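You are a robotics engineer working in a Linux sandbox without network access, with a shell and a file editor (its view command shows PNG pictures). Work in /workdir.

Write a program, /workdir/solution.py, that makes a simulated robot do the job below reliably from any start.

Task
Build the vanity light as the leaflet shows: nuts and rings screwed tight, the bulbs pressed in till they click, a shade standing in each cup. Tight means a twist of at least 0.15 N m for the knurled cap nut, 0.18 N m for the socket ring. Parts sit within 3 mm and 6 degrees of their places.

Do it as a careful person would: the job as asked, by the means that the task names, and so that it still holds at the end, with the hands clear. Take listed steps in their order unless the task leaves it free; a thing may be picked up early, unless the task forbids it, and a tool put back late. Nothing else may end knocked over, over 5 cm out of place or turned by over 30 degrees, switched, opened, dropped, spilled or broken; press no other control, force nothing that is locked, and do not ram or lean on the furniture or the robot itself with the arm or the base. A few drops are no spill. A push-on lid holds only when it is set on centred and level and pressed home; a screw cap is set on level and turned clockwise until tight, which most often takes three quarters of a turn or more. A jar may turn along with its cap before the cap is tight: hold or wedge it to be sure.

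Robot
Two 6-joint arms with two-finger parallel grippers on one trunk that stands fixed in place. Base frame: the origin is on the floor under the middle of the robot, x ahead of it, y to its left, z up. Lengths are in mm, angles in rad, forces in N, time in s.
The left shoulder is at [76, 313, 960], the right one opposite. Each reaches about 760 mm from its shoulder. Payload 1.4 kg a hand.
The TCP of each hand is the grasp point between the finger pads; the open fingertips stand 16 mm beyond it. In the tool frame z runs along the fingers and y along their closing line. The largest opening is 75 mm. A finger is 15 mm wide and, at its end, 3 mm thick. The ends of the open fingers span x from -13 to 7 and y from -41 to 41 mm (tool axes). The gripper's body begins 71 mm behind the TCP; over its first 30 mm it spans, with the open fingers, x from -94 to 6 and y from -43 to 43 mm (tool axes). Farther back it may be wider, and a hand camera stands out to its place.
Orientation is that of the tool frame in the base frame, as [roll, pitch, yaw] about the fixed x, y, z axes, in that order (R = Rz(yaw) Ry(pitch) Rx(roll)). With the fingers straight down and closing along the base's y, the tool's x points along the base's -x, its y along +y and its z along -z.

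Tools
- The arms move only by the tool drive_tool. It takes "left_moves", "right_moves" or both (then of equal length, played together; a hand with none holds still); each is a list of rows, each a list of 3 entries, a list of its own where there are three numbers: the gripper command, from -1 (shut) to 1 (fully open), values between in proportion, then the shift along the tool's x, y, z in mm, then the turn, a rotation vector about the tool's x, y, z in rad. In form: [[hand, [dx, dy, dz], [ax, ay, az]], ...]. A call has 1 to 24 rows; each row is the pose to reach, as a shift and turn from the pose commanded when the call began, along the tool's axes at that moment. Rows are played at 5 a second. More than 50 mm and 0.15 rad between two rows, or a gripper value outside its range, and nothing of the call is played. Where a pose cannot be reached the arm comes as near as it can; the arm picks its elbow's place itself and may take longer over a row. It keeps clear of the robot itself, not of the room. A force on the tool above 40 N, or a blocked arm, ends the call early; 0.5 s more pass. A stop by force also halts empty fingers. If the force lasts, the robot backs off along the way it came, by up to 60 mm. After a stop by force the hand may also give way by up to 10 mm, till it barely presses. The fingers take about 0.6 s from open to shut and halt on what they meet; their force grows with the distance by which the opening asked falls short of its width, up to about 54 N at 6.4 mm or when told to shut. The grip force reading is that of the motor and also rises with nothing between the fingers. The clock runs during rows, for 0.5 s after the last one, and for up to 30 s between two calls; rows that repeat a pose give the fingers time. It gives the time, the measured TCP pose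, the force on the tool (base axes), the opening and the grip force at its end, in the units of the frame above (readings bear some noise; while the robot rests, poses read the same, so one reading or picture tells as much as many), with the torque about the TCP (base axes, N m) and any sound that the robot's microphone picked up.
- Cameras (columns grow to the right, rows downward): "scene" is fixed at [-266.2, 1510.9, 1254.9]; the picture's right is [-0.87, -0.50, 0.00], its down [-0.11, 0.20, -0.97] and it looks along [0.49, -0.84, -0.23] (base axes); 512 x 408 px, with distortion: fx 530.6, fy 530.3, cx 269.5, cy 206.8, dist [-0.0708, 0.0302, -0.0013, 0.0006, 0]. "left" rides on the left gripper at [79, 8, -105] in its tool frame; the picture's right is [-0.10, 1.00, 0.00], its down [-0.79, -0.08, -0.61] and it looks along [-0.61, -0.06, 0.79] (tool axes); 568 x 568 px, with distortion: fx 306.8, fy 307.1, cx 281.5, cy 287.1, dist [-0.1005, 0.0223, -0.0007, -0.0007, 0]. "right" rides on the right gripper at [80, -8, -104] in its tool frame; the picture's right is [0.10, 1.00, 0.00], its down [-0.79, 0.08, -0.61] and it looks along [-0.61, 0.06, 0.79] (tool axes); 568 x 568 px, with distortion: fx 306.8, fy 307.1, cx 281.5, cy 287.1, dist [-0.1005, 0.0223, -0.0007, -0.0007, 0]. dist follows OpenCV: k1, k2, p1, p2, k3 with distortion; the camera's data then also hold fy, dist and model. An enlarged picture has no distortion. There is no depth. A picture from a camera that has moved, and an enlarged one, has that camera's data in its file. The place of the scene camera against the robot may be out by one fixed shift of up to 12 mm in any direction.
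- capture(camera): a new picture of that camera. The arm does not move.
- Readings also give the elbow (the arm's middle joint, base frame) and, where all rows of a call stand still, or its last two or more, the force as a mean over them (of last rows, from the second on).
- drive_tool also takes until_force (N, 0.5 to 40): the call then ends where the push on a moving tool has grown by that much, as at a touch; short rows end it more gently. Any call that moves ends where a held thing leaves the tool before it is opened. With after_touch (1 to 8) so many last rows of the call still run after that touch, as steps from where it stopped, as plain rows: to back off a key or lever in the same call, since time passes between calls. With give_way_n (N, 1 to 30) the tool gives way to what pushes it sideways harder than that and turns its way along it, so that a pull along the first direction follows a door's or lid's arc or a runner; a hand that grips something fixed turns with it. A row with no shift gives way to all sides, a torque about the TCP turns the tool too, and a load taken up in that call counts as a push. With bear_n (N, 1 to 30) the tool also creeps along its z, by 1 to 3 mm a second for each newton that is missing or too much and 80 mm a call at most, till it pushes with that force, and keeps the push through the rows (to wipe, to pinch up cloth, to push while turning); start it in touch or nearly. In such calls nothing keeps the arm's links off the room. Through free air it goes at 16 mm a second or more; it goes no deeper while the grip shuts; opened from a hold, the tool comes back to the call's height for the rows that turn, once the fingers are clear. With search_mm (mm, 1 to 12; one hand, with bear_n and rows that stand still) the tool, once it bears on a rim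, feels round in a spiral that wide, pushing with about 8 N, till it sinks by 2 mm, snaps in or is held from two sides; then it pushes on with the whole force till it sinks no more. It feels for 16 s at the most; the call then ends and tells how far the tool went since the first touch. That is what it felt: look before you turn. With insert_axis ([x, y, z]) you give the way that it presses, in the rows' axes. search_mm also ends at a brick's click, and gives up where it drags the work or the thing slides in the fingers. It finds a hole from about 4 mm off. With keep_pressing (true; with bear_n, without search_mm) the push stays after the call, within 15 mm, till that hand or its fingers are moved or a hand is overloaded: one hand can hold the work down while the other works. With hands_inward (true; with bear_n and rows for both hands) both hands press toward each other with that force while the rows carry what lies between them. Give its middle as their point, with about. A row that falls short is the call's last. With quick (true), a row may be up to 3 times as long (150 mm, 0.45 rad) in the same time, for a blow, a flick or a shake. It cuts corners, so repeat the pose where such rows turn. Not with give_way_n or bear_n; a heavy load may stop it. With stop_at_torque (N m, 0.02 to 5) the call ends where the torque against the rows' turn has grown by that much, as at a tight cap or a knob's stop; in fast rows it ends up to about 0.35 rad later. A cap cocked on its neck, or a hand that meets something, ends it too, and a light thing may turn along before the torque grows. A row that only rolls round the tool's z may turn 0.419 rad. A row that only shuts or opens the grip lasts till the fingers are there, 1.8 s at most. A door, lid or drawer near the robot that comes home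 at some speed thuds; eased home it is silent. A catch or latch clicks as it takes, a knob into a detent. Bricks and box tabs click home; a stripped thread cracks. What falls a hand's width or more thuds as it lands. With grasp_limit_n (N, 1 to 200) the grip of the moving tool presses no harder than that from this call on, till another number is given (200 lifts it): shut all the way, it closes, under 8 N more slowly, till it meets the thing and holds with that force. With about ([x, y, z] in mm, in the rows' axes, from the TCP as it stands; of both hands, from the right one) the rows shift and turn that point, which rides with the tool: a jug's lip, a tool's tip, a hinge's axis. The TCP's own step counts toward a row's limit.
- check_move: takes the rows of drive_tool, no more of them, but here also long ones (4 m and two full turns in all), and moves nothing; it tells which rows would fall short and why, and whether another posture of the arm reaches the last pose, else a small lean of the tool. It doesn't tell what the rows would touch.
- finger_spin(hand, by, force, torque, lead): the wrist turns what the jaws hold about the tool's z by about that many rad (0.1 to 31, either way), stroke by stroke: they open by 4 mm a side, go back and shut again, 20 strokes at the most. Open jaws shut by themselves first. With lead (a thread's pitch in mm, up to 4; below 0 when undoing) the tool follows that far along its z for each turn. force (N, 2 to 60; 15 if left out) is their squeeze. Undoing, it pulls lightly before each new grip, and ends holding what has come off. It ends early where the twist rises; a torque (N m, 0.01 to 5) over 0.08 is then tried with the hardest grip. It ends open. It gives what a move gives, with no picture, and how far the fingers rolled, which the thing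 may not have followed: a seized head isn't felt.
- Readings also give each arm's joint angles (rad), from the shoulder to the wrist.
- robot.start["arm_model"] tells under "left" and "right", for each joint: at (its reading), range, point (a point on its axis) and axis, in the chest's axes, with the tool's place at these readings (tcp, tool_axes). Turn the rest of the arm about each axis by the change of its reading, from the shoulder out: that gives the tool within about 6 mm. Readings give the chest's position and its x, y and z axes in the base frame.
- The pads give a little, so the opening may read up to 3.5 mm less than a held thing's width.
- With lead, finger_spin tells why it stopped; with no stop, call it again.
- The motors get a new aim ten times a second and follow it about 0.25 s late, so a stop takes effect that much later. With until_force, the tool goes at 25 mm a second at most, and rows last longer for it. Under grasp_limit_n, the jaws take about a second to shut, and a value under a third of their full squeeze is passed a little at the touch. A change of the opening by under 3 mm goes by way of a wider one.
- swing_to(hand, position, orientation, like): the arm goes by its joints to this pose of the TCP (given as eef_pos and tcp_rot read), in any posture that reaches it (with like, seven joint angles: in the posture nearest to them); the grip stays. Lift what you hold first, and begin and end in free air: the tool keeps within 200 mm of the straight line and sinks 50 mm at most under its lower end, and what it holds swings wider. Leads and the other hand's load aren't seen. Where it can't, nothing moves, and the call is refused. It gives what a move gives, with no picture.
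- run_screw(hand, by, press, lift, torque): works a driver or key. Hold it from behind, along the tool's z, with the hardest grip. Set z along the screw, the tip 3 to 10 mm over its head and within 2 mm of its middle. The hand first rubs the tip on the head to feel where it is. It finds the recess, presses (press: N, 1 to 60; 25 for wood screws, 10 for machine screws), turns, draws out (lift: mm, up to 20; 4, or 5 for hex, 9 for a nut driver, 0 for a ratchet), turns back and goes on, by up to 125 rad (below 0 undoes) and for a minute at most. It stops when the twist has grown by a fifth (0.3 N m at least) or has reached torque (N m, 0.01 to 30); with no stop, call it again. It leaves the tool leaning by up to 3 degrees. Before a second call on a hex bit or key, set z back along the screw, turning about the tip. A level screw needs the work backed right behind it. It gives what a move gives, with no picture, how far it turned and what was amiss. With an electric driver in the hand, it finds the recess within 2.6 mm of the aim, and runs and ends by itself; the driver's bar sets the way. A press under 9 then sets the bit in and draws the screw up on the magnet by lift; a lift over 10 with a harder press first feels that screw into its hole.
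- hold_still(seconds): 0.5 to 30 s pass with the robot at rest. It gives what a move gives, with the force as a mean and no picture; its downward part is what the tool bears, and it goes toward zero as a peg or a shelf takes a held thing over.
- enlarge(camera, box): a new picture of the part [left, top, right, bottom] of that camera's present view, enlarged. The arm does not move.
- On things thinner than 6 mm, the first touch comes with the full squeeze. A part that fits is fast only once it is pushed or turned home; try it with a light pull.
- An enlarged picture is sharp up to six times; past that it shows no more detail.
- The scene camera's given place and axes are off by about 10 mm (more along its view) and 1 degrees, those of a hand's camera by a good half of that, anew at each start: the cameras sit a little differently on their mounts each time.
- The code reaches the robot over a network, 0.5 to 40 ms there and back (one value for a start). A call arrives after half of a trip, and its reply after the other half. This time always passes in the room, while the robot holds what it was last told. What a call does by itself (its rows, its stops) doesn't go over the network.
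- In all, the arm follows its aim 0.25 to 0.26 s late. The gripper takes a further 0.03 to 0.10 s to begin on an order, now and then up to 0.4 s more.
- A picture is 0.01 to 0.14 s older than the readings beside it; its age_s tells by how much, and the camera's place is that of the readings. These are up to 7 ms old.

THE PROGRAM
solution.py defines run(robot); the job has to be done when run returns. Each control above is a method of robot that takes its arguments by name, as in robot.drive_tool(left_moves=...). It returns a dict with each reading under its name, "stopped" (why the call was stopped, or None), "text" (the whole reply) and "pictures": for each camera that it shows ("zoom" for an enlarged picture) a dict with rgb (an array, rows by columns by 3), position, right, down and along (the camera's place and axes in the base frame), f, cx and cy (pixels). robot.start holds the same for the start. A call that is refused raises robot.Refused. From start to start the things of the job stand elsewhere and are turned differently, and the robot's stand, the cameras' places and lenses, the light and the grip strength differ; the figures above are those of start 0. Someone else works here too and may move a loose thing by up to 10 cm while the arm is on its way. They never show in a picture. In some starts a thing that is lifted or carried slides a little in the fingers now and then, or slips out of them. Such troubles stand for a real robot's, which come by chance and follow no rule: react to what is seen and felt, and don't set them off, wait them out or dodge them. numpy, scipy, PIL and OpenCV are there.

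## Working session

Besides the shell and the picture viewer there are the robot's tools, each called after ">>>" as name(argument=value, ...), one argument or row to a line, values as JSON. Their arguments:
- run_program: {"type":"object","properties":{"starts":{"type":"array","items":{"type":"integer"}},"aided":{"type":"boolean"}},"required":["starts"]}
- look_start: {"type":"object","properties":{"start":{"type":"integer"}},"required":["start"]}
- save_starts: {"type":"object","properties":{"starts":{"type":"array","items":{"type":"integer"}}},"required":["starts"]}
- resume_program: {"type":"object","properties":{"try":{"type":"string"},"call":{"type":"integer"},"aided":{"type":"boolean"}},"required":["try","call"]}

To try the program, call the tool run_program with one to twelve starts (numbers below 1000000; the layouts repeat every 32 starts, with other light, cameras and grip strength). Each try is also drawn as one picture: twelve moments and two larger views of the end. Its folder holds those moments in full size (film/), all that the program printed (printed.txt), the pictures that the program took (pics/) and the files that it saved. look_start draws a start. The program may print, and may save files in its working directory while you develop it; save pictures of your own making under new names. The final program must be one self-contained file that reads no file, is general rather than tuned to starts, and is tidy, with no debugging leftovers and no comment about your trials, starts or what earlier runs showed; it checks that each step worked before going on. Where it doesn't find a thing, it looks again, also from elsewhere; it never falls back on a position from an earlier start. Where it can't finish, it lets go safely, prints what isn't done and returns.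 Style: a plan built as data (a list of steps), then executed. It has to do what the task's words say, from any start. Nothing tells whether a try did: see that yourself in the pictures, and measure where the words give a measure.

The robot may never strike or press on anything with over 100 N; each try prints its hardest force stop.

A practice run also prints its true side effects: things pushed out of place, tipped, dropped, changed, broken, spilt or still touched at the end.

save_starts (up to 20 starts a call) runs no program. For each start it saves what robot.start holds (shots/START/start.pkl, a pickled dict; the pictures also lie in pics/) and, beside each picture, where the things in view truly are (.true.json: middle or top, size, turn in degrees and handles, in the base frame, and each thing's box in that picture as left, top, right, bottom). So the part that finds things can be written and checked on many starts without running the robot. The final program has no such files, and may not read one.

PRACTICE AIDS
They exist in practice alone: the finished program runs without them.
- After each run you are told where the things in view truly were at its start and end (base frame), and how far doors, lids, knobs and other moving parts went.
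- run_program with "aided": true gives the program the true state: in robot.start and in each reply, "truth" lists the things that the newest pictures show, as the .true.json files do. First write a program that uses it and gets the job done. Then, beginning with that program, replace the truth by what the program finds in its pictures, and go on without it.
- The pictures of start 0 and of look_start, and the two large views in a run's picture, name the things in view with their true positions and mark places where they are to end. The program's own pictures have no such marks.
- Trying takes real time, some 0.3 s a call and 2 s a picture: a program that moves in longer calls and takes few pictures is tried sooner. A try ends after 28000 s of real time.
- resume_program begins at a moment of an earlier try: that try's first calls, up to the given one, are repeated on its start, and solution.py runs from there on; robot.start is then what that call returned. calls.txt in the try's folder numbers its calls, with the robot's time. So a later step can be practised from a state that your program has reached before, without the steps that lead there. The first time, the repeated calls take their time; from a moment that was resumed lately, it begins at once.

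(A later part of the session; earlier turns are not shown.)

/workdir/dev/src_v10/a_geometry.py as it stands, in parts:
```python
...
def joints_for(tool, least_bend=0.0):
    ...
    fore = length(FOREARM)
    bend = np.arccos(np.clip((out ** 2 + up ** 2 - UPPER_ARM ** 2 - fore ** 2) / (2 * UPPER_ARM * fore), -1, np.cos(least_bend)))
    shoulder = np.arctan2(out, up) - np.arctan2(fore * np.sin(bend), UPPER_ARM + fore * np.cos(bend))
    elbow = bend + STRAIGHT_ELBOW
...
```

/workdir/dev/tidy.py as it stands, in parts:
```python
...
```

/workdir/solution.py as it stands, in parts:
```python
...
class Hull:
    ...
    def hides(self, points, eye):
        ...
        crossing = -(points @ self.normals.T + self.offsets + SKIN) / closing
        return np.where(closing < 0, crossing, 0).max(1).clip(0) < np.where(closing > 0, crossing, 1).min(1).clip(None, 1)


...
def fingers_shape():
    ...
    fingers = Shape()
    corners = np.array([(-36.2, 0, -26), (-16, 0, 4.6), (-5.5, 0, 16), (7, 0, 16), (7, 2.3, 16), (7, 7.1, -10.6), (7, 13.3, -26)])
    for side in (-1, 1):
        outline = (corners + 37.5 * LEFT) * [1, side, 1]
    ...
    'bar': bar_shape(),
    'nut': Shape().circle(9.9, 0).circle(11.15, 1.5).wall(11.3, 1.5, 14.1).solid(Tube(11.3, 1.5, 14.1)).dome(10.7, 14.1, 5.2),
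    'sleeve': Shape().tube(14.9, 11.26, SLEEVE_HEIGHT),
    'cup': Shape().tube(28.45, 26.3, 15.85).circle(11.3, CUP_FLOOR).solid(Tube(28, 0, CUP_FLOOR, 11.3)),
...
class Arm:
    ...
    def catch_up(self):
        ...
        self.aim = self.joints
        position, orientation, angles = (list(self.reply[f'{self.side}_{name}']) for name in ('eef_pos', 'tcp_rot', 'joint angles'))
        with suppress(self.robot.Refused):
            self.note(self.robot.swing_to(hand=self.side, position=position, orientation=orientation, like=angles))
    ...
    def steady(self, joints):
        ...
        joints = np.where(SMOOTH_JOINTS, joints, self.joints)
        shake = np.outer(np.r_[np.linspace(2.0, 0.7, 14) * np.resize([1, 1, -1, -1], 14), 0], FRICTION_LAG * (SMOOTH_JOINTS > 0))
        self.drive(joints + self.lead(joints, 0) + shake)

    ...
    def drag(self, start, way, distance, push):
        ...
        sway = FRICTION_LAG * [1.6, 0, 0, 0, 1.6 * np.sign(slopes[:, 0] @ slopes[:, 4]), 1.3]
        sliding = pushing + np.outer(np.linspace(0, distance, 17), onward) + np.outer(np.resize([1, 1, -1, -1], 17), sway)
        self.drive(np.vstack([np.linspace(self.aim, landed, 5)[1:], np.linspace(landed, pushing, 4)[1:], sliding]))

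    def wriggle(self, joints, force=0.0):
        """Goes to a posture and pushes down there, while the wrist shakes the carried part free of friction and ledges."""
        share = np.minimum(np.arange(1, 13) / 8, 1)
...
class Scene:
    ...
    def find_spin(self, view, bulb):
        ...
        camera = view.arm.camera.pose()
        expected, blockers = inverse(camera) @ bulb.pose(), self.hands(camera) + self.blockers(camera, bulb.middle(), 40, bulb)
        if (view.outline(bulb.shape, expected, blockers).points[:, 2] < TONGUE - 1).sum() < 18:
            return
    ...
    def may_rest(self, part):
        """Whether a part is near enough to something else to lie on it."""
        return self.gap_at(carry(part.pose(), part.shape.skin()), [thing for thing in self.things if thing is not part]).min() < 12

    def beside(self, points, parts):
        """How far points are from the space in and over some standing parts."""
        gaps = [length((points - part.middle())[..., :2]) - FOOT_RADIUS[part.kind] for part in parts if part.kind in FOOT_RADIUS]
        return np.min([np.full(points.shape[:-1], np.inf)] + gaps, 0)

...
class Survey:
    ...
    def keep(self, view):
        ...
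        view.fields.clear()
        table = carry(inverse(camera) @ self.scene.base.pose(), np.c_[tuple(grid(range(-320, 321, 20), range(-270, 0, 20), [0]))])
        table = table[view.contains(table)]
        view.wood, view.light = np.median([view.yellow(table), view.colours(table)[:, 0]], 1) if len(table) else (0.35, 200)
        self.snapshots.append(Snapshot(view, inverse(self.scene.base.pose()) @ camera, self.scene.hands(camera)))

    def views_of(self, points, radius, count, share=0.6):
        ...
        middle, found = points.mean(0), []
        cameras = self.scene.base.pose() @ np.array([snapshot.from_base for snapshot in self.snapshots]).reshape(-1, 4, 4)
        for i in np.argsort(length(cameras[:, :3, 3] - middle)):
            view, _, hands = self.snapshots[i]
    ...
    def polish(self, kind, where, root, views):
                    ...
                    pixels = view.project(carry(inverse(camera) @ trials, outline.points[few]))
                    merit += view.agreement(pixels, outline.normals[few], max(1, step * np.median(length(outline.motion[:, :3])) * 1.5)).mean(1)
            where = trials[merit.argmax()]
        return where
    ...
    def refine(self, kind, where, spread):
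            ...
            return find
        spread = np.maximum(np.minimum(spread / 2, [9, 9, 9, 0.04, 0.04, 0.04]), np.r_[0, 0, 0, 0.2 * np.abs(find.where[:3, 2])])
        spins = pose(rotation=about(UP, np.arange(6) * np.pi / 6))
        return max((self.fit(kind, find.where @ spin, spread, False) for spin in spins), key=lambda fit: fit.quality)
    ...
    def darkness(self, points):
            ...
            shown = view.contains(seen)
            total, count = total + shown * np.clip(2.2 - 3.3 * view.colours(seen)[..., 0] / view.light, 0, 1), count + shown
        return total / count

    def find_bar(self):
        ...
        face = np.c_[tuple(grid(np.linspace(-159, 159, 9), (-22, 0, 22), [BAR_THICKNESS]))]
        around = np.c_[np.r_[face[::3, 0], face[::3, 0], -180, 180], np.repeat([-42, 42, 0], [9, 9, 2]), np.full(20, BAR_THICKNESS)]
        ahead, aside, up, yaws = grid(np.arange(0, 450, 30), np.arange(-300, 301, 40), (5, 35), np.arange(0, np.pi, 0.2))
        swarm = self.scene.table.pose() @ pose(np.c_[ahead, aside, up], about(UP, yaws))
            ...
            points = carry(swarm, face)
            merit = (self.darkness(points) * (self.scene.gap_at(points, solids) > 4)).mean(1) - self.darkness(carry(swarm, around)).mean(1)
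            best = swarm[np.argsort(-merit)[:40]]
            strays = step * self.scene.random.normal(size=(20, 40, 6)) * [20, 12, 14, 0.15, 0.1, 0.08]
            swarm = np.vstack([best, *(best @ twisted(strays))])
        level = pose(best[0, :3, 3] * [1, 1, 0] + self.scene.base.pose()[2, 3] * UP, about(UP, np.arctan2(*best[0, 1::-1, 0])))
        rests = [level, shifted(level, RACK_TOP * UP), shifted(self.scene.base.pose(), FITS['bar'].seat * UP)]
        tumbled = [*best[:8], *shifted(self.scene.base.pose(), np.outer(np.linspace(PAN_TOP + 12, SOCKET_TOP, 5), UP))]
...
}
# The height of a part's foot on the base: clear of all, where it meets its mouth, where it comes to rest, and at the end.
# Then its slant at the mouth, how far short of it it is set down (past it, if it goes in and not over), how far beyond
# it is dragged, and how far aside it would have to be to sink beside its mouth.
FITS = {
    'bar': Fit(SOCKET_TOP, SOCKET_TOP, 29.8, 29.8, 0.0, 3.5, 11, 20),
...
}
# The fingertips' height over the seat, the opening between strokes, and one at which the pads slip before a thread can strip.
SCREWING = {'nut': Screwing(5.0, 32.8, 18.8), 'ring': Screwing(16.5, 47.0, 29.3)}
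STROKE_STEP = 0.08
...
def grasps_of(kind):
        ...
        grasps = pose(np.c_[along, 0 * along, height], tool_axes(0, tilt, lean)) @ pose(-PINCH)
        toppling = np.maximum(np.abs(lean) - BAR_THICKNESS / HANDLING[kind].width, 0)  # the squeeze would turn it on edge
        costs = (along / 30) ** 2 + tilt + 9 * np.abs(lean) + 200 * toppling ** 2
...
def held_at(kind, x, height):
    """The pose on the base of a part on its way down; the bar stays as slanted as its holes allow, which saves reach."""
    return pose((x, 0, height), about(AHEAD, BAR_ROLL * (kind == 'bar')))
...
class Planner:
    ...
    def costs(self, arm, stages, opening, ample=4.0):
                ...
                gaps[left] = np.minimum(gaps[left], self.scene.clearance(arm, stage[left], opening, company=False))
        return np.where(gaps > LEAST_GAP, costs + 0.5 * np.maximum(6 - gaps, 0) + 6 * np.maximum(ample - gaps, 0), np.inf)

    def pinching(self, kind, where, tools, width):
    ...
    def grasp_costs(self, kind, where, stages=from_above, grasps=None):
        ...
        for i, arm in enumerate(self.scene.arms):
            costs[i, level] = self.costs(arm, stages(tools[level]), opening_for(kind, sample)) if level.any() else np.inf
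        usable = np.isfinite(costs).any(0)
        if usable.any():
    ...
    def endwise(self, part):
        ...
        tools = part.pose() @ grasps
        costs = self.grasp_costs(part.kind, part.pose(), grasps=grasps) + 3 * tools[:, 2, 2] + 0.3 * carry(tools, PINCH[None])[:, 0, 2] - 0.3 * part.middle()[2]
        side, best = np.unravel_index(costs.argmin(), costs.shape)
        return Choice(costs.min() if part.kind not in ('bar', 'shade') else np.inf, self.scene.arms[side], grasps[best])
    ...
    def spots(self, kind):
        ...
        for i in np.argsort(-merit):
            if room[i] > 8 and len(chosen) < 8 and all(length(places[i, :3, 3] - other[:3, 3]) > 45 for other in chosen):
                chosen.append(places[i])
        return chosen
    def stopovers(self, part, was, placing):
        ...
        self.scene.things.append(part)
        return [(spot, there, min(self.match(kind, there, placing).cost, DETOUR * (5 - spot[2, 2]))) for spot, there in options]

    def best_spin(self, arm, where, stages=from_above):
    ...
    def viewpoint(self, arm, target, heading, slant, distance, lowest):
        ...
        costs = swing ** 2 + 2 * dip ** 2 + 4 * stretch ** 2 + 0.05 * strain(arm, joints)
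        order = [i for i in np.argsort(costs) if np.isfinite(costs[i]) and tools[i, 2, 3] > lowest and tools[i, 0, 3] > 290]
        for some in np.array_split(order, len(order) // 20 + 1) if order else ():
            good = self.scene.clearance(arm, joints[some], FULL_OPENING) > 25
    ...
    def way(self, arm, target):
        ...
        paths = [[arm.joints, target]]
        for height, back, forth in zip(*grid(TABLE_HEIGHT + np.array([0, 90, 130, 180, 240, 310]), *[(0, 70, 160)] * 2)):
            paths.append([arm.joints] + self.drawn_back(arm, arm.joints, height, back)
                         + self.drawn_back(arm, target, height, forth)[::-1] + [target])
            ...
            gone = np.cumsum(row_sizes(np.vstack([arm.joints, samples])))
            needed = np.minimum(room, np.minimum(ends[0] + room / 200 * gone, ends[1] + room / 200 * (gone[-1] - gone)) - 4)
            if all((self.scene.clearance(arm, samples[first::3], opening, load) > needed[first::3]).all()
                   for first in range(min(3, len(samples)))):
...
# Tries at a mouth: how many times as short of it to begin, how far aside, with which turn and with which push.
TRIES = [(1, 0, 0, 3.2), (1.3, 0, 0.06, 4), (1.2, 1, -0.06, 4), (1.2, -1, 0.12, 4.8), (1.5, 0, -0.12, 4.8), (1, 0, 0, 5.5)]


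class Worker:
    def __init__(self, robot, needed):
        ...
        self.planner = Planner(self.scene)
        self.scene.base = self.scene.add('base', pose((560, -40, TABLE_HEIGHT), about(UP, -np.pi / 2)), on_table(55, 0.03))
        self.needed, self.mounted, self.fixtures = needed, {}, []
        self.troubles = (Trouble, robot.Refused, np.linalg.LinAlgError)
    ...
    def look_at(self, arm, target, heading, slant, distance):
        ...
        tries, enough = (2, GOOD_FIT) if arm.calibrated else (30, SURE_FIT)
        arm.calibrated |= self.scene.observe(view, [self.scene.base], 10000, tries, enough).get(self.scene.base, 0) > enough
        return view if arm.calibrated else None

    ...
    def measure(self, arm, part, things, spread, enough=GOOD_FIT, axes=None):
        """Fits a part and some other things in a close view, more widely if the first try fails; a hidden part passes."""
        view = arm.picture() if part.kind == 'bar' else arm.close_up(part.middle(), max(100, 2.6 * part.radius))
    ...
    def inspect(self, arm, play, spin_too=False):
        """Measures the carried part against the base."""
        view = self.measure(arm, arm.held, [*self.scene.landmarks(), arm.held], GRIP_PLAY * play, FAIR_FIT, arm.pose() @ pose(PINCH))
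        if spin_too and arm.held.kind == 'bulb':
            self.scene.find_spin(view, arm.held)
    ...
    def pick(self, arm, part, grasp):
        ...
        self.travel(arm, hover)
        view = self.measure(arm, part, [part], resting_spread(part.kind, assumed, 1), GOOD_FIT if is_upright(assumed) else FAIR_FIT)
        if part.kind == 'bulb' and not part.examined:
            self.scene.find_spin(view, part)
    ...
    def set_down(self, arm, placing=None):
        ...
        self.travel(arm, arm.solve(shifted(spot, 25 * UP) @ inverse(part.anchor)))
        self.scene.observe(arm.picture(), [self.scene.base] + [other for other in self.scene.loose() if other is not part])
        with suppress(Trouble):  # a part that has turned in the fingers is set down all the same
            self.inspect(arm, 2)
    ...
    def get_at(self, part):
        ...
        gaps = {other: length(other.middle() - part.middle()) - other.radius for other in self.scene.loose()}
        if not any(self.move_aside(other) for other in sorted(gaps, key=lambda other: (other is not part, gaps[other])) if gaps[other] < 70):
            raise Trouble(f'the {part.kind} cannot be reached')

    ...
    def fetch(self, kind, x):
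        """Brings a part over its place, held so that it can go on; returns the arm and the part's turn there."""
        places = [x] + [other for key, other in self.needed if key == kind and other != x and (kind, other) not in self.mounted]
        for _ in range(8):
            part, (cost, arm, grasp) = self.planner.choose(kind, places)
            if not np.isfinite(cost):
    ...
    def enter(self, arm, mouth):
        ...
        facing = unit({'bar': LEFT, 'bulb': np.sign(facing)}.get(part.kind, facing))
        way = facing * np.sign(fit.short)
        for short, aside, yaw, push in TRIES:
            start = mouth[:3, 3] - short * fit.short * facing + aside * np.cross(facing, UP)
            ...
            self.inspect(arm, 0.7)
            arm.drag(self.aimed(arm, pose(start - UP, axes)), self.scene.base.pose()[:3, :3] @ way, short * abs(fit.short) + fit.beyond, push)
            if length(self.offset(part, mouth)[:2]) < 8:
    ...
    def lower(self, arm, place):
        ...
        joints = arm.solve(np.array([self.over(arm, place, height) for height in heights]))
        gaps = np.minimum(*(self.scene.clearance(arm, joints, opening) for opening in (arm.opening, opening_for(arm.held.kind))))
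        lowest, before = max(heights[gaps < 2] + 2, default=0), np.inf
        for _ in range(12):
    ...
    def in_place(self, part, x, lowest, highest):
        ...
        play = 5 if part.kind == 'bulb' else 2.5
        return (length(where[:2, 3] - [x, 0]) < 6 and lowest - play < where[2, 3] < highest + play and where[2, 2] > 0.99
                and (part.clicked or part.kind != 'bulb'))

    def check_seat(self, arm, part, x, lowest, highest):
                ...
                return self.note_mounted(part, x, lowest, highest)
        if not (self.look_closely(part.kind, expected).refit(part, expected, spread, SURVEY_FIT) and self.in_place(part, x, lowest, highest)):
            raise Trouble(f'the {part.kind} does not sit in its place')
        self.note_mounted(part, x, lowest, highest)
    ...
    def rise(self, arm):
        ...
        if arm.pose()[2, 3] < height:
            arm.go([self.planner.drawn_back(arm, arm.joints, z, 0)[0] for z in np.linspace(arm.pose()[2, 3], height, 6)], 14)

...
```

```bash
cd /workdir/dev; cat > _e.py <<'EOF'
from ed import *
sub('a','''    bend = np.arccos(np.clip((out ** 2 + up ** 2 - UPPER_ARM ** 2 - fore ** 2) / (2 * UPPER_ARM * fore), -1, np.cos(least_bend)))
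''','''    cosine = (out ** 2 + up ** 2 - UPPER_ARM ** 2 - fore ** 2) / (2 * UPPER_ARM * fore)
    bend = np.arccos(np.clip(cosine, -1, np.cos(least_bend)))
''')
sub('b','''        return np.where(closing < 0, crossing, 0).max(1).clip(0) < np.where(closing > 0, crossing, 1).min(1).clip(None, 1)
''','''        enters, leaves = np.where(closing < 0, crossing, 0).max(1), np.where(closing > 0, crossing, 1).min(1)
        return enters.clip(0) < leaves.clip(None, 1)
''')
sub('b','''(7, 0, 16), (7, 2.3, 16), (7, 7.1''','''(7, 0, 16),
                        (7, 2.3, 16), (7, 7.1''')
sub('b','''    'nut': Shape().circle(9.9, 0).circle(11.15, 1.5).wall(11.3, 1.5, 14.1).solid(Tube(11.3, 1.5, 14.1)).dome(10.7, 14.1, 5.2),
''','''    'nut': (Shape().circle(9.9, 0).circle(11.15, 1.5).wall(11.3, 1.5, 14.1)
            .solid(Tube(11.3, 1.5, 14.1)).dome(10.7, 14.1, 5.2)),
''')
sub('e','''        position, orientation, angles = (list(self.reply[f'{self.side}_{name}']) for name in ('eef_pos', 'tcp_rot', 'joint angles'))
''','''        names = ('eef_pos', 'tcp_rot', 'joint angles')
        position, orientation, angles = (list(self.reply[f'{self.side}_{name}']) for name in names)
''')
sub('e','''        shake = np.outer(np.r_[np.linspace(2.0, 0.7, 14) * np.resize([1, 1, -1, -1], 14), 0], FRICTION_LAG * (SMOOTH_JOINTS > 0))
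''','''        fading = np.r_[np.linspace(2.0, 0.7, 14) * np.resize([1, 1, -1, -1], 14), 0]
        shake = np.outer(fading, FRICTION_LAG * (SMOOTH_JOINTS > 0))
''')
sub('e','''        sliding = pushing + np.outer(np.linspace(0, distance, 17), onward) + np.outer(np.resize([1, 1, -1, -1], 17), sway)
''','''        shake = np.outer(np.resize([1, 1, -1, -1], 17), sway)
        sliding = pushing + np.outer(np.linspace(0, distance, 17), onward) + shake
''')
sub('e','''Goes to a posture and pushes down there, while the wrist shakes the carried part free of friction and ledges.''','''Goes to a posture and pushes down, while the wrist shakes the carried part free of friction and ledges.''')
sub('f','''        expected, blockers = inverse(camera) @ bulb.pose(), self.hands(camera) + self.blockers(camera, bulb.middle(), 40, bulb)
''','''        expected = inverse(camera) @ bulb.pose()
        blockers = self.hands(camera) + self.blockers(camera, bulb.middle(), 40, bulb)
''')
sub('f','''        return self.gap_at(carry(part.pose(), part.shape.skin()), [thing for thing in self.things if thing is not part]).min() < 12
''','''        others = [thing for thing in self.things if thing is not part]
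        return self.gap_at(carry(part.pose(), part.shape.skin()), others).min() < 12
''')
sub('f','''FOOT_RADIUS[part.kind] for part in parts if part.kind in FOOT_RADIUS]''','''FOOT_RADIUS[part.kind]
                for part in parts if part.kind in FOOT_RADIUS]''')
sub('g','''        table = carry(inverse(camera) @ self.scene.base.pose(), np.c_[tuple(grid(range(-320, 321, 20), range(-270, 0, 20), [0]))])
''','''        spots = np.c_[tuple(grid(range(-320, 321, 20), range(-270, 0, 20), [0]))]
        table = carry(inverse(camera) @ self.scene.base.pose(), spots)
''')
sub('g','''        view.wood, view.light = np.median([view.yellow(table), view.colours(table)[:, 0]], 1) if len(table) else (0.35, 200)
''','''        view.wood, view.light = 0.35, 200
        if len(table):
            view.wood, view.light = np.median([view.yellow(table), view.colours(table)[:, 0]], 1)
''')
sub('g','''        cameras = self.scene.base.pose() @ np.array([snapshot.from_base for snapshot in self.snapshots]).reshape(-1, 4, 4)
''','''        cameras = self.scene.base.pose() @ np.array([shot.from_base for shot in self.snapshots]).reshape(-1, 4, 4)
''')
sub('g','''                    merit += view.agreement(pixels, outline.normals[few], max(1, step * np.median(length(outline.motion[:, :3])) * 1.5)).mean(1)
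''','''                    blur = max(1, step * np.median(length(outline.motion[:, :3])) * 1.5)
                    merit += view.agreement(pixels, outline.normals[few], blur).mean(1)
''')
sub('g','''        spread = np.maximum(np.minimum(spread / 2, [9, 9, 9, 0.04, 0.04, 0.04]), np.r_[0, 0, 0, 0.2 * np.abs(find.where[:3, 2])])
''','''        spread = np.minimum(spread / 2, [9, 9, 9, 0.04, 0.04, 0.04])
        spread = np.maximum(spread, np.r_[0, 0, 0, 0.2 * np.abs(find.where[:3, 2])])
''')
sub('g','''            total, count = total + shown * np.clip(2.2 - 3.3 * view.colours(seen)[..., 0] / view.light, 0, 1), count + shown
''','''            dark = np.clip(2.2 - 3.3 * view.colours(seen)[..., 0] / view.light, 0, 1)
            total, count = total + shown * dark, count + shown
''')
sub('g','''np.repeat([-42, 42, 0], [9, 9, 2]), np.full(20, BAR_THICKNESS)]''','''np.repeat([-42, 42, 0], [9, 9, 2]),
                       np.full(20, BAR_THICKNESS)]''')
sub('g','''grid(np.arange(0, 450, 30), np.arange(-300, 301, 40), (5, 35), np.arange(0, np.pi, 0.2))''','''grid(range(0, 450, 30), range(-300, 301, 40), (5, 35), np.arange(0, np.pi, 0.2))''')
sub('g','''            merit = (self.darkness(points) * (self.scene.gap_at(points, solids) > 4)).mean(1) - self.darkness(carry(swarm, around)).mean(1)
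''','''            free = self.scene.gap_at(points, solids) > 4
            merit = (self.darkness(points) * free).mean(1) - self.darkness(carry(swarm, around)).mean(1)
''')
sub('g','''        level = pose(best[0, :3, 3] * [1, 1, 0] + self.scene.base.pose()[2, 3] * UP, about(UP, np.arctan2(*best[0, 1::-1, 0])))
''','''        yaw = np.arctan2(*best[0, 1::-1, 0])
        level = pose(best[0, :3, 3] * [1, 1, 0] + self.scene.base.pose()[2, 3] * UP, about(UP, yaw))
''')
between('h','''# The height of a part's foot on the base''','''FITS = {''','''# The height of a part's foot on the base: clear of all, where it meets its mouth, where it comes to rest, and at the
# end. Then its slant at the mouth, how far short of it it is set down (past it, if it goes in and not over), how far
# beyond it is dragged, and how far aside it would have to be to sink beside its mouth.
''')
sub('h','''# The fingertips' height over the seat, the opening between strokes, and one at which the pads slip before a thread can strip.''','''# The fingertips' height over the seat, the opening between strokes, and one at which the pads slip before a thread
# can strip.''')
sub('h','''  # the squeeze would turn it on edge''','''  # squeezed, it turns on edge''')
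sub('h','''The pose on the base of a part on its way down; the bar stays as slanted as its holes allow, which saves reach.''','''The pose on the base of a part on its way down; to save reach, the bar slants as far as its holes allow.''')
sub('h','''        return np.where(gaps > LEAST_GAP, costs + 0.5 * np.maximum(6 - gaps, 0) + 6 * np.maximum(ample - gaps, 0), np.inf)
''','''        costs = costs + 0.5 * np.maximum(6 - gaps, 0) + 6 * np.maximum(ample - gaps, 0)
        return np.where(gaps > LEAST_GAP, costs, np.inf)
''')
sub('h','''            costs[i, level] = self.costs(arm, stages(tools[level]), opening_for(kind, sample)) if level.any() else np.inf
''','''            if level.any():
                costs[i, level] = self.costs(arm, stages(tools[level]), opening_for(kind, sample))
''')
sub('h','''        costs = self.grasp_costs(part.kind, part.pose(), grasps=grasps) + 3 * tools[:, 2, 2] + 0.3 * carry(tools, PINCH[None])[:, 0, 2] - 0.3 * part.middle()[2]
''','''        above = carry(tools, PINCH[None])[:, 0, 2] - part.middle()[2]
        costs = self.grasp_costs(part.kind, part.pose(), grasps=grasps) + 3 * tools[:, 2, 2] + 0.3 * above
''')
sub('h','''            if room[i] > 8 and len(chosen) < 8 and all(length(places[i, :3, 3] - other[:3, 3]) > 45 for other in chosen):
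''','''            if room[i] > 8 and len(chosen) < 8 and all(length((places[i] - other)[:3, 3]) > 45 for other in chosen):
''')
sub('h','''DETOUR * (5 - spot[2, 2]))) for spot, there in options]''','''DETOUR * (5 - spot[2, 2])))
                for spot, there in options]''')
sub('h','''        order = [i for i in np.argsort(costs) if np.isfinite(costs[i]) and tools[i, 2, 3] > lowest and tools[i, 0, 3] > 290]
''','''        usable = np.isfinite(costs) & (tools[:, 2, 3] > lowest) & (tools[:, 0, 3] > 290)
        order = [i for i in np.argsort(costs) if usable[i]]
''')
sub('h','''        for height, back, forth in zip(*grid(TABLE_HEIGHT + np.array([0, 90, 130, 180, 240, 310]), *[(0, 70, 160)] * 2)):
''','''        heights, retreats = TABLE_HEIGHT + np.array([0, 90, 130, 180, 240, 310]), (0, 70, 160)
        for height, back, forth in zip(*grid(heights, retreats, retreats)):
''')
sub('h','''            needed = np.minimum(room, np.minimum(ends[0] + room / 200 * gone, ends[1] + room / 200 * (gone[-1] - gone)) - 4)
''','''            near_ends = np.minimum(ends[0] + room / 200 * gone, ends[1] + room / 200 * (gone[-1] - gone))
            needed = np.minimum(room, near_ends - 4)
''')
sub('i','''(1.2, -1, 0.12, 4.8), (1.5''','''(1.2, -1, 0.12, 4.8),
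         (1.5''')
sub('i','''        self.scene.base = self.scene.add('base', pose((560, -40, TABLE_HEIGHT), about(UP, -np.pi / 2)), on_table(55, 0.03))
''','''        ahead = pose((560, -40, TABLE_HEIGHT), about(UP, -np.pi / 2))
        self.scene.base = self.scene.add('base', ahead, on_table(55, 0.03))
''')
sub('i','''        arm.calibrated |= self.scene.observe(view, [self.scene.base], 10000, tries, enough).get(self.scene.base, 0) > enough
''','''        fits = self.scene.observe(view, [self.scene.base], 10000, tries, enough)
        arm.calibrated |= fits.get(self.scene.base, 0) > enough
''')
sub('i','''Fits a part and some other things in a close view, more widely if the first try fails; a hidden part passes.''','''Fits a part and other things in a close view, more widely if the first try fails; a hidden part passes.''')
sub('i','''        view = self.measure(arm, arm.held, [*self.scene.landmarks(), arm.held], GRIP_PLAY * play, FAIR_FIT, arm.pose() @ pose(PINCH))
''','''        things = [*self.scene.landmarks(), arm.held]
        view = self.measure(arm, arm.held, things, GRIP_PLAY * play, FAIR_FIT, arm.pose() @ pose(PINCH))
''')
sub('i','''        view = self.measure(arm, part, [part], resting_spread(part.kind, assumed, 1), GOOD_FIT if is_upright(assumed) else FAIR_FIT)
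''','''        enough = GOOD_FIT if is_upright(assumed) else FAIR_FIT
        view = self.measure(arm, part, [part], resting_spread(part.kind, assumed, 1), enough)
''')
sub('i','''        self.scene.observe(arm.picture(), [self.scene.base] + [other for other in self.scene.loose() if other is not part])
''','''        others = [other for other in self.scene.loose() if other is not part]
        self.scene.observe(arm.picture(), [self.scene.base] + others)
''')
sub('i','''        if not any(self.move_aside(other) for other in sorted(gaps, key=lambda other: (other is not part, gaps[other])) if gaps[other] < 70):
''','''        nearest = sorted(gaps, key=lambda other: (other is not part, gaps[other]))
        if not any(self.move_aside(other) for other in nearest if gaps[other] < 70):
''')
sub('i','''        places = [x] + [other for key, other in self.needed if key == kind and other != x and (kind, other) not in self.mounted]
''','''        places = [x] + [other for key, other in self.needed
                        if key == kind and other != x and (kind, other) not in self.mounted]
''')
sub('i','''        way = facing * np.sign(fit.short)
''','''        way = self.scene.base.pose()[:3, :3] @ facing * np.sign(fit.short)
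''')
sub('i','''self.scene.base.pose()[:3, :3] @ way, short''','''way, short''')
sub('i','''        gaps = np.minimum(*(self.scene.clearance(arm, joints, opening) for opening in (arm.opening, opening_for(arm.held.kind))))
''','''        openings = (arm.opening, opening_for(arm.held.kind))
        gaps = np.minimum(*(self.scene.clearance(arm, joints, opening) for opening in openings))
''')
sub('i''','''where[2, 3] < highest + play and where[2, 2] > 0.99
                and (part''','''where[2, 3] < highest + play
                and where[2, 2] > 0.99 and (part''')
sub('i','''        if not (self.look_closely(part.kind, expected).refit(part, expected, spread, SURVEY_FIT) and self.in_place(part, x, lowest, highest)):
''','''        found = self.look_closely(part.kind, expected).refit(part, expected, spread, SURVEY_FIT)
        if not (found and self.in_place(part, x, lowest, highest)):
''')
sub('j','''            arm.go([self.planner.drawn_back(arm, arm.joints, z, 0)[0] for z in np.linspace(arm.pose()[2, 3], height, 6)], 14)
''','''            heights = np.linspace(arm.pose()[2, 3], height, 6)
            arm.go([self.planner.drawn_back(arm, arm.joints, z, 0)[0] for z in heights], 14)
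''')
EOF
python3 _e.py && python3 build.py && python3 tidy.py; awk 'length>120{print FNR":"$0}' ../solution.py; grep -n "def grid" -A4 src/a_geometry.py; head -40 ../solution.py
```

```text
2376 lines; long: 0
"""Builds the three-lamp vanity light.

The hand cameras find the parts by the outlines of their known shapes. One
Kalman filter holds the poses of all things together with the errors of both
arms, so every picture also calibrates the robot. The job itself is the list
PLAN at the end. Lengths are in mm, angles in rad, forces in N.
"""
from collections import Counter, namedtuple
from contextlib import suppress
from itertools import permutations, product

import cv2
import numpy as np
from scipy.spatial import ConvexHull
from scipy.spatial.distance import cdist
from scipy.spatial.transform import Rotation

cv2.setNumThreads(1)

TABLE_HEIGHT = 740.0
AHEAD, LEFT, UP = np.eye(3)


class Trouble(Exception):
    """A step did not go as planned; it may work when tried again."""


class Slip(Trouble):
    """What the fingers held has moved in them or left them."""


# --------------------------------------------------------------------------
# Poses and twists
# --------------------------------------------------------------------------

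def turn(vector):
    """Rotation matrices of rotation vectors."""
    vector = np.array(vector, float)
    matrices = Rotation.from_rotvec(vector.reshape(-1, 3)).as_matrix()
    return matrices.reshape(vector.shape[:-1] + (3, 3))
```

```bash
cd /workdir/dev; grep -n "def grid" -A4 src/*.py; cat > lint.py <<'EOF'
import ast,builtins,symtable,sys,re
src=open('/workdir/solution.py').read()
top=symtable.symtable(src,'s','exec');G={s.get_name() for s in top.get_symbols() if s.is_assigned() or s.is_imported()}|set(dir(builtins))
used=set()
def walk(t):
    for s in t.get_symbols():
        n=s.get_name()
        if s.is_referenced() and (s.is_global() or t is top):
            used.add(n)
            if n not in G: print('undefined',n,t.get_name())
        if t.get_type()=='function' and s.is_local() and not s.is_referenced() and n not in('_','self','.0') and not any(n in [x.get_name() for x in c.get_symbols() if x.is_free()] for c in t.get_children()): print('unused local',t.get_name(),n)
    for c in t.get_children(): walk(c)
walk(top)
print('unused globals',[s.get_name() for s in top.get_symbols() if s.get_name() not in used])
tree=ast.parse(src);attrs={n.attr for n in ast.walk(tree) if isinstance(n,ast.Attribute) and isinstance(n.ctx,ast.Load)}
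for c in ast.walk(tree):
    if isinstance(c,ast.ClassDef):
        for f in c.body:
            if isinstance(f,ast.FunctionDef) and f.name not in attrs and not f.name.startswith('__'): print('unused method',c.name,f.name)
print('stored only',{n.attr for n in ast.walk(tree) if isinstance(n,ast.Attribute) and isinstance(n.ctx,ast.Store)}-attrs)
print([l for l in src.splitlines() if re.search(r'open\(|truth|pickle|report|start \d|trial|run \d',l)])
EOF
python3 lint.py; cp ../solution.py tidy_v1.py
```

```text
src/g_survey.py:18:def grid(*ranges):
src/g_survey.py-19-    return [values.ravel() for values in np.meshgrid(*ranges, indexing='ij')]
src/g_survey.py-20-
src/g_survey.py-21-
src/g_survey.py-22-def tipped(kind, tilt):
unused local wall radius
unused local wall x
unused local distance points
unused local hides points
unused local hides eye
unused local hand_balls z
unused local hand_balls thickness
unused local hand_balls side
unused local hand_shape opening
unused local hand_shape side
unused local nearest_edges probes
unused local search_coarsely few
unused local spaced marks
unused local __init__ robot
unused local fitted kinds
unused local hands camera
unused local fallen_poses yaws
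unused local goldenness points
unused local search rests
unused local search spread
unused local has_room middle
unused local has_room radius
unused local find_upright tiles
unused local from_above tools
unused local pinching kind
unused local pinching where
unused local pinching width
unused local match placing
unused local stopovers placing
unused local viewpoint usable
unused globals ['grasps_of', 'run']
stored only set()
['        trials = seen @ twisted(grid @ spread.T)', '            for some in np.array_split(trials, len(trials) // 1000 + 1)])', '        seen = trials[np.argmax(merit - 0.006 * length(grid) ** 2)]', '            trials, merit = np.vstack([[where], where @ twisted(twists)]), np.zeros(301)', '                    pixels = view.project(carry(inverse(camera) @ trials, outline.points[few]))', '            where = trials[merit.argmax()]']
```

```bash
cd /workdir/dev; grep -n "grasps_of" src/*.py; grep -n "grid" src/c_vision.py; sed -i 's/\bgrid\b/lattice/g' src/c_vision.py; grep -n "lattice" src/c_vision.py; python3 build.py; python3 tidy.py; cp ../solution.py tidy_v1.py; cd tmp; python3 -c "
import runpy;m=runpy.run_path('/workdir/solution.py');print(len(m['PLAN']))"
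```

```text
src/h_planning.py:59:def grasps_of(kind):
src/h_planning.py:83:GRASPS = {kind: grasps_of(kind) for kind in HANDLING}
110:    """Tries ever finer grids of poses within three times the spread's columns."""
123:        grid = np.stack(np.meshgrid(*[np.arange(-n, n + 1) for n in counts]), -1).reshape(-1, 6) * step / sizes
124:        grid = grid[length(grid) < 3.6]
126:        trials = seen @ twisted(grid @ spread.T)
130:        seen = trials[np.argmax(merit - 0.006 * length(grid) ** 2)]
123:        lattice = np.stack(np.meshgrid(*[np.arange(-n, n + 1) for n in counts]), -1).reshape(-1, 6) * step / sizes
124:        lattice = lattice[length(lattice) < 3.6]
126:        trials = seen @ twisted(lattice @ spread.T)
130:        seen = trials[np.argmax(merit - 0.006 * length(lattice) ** 2)]
2376 lines; long: 0
24
```

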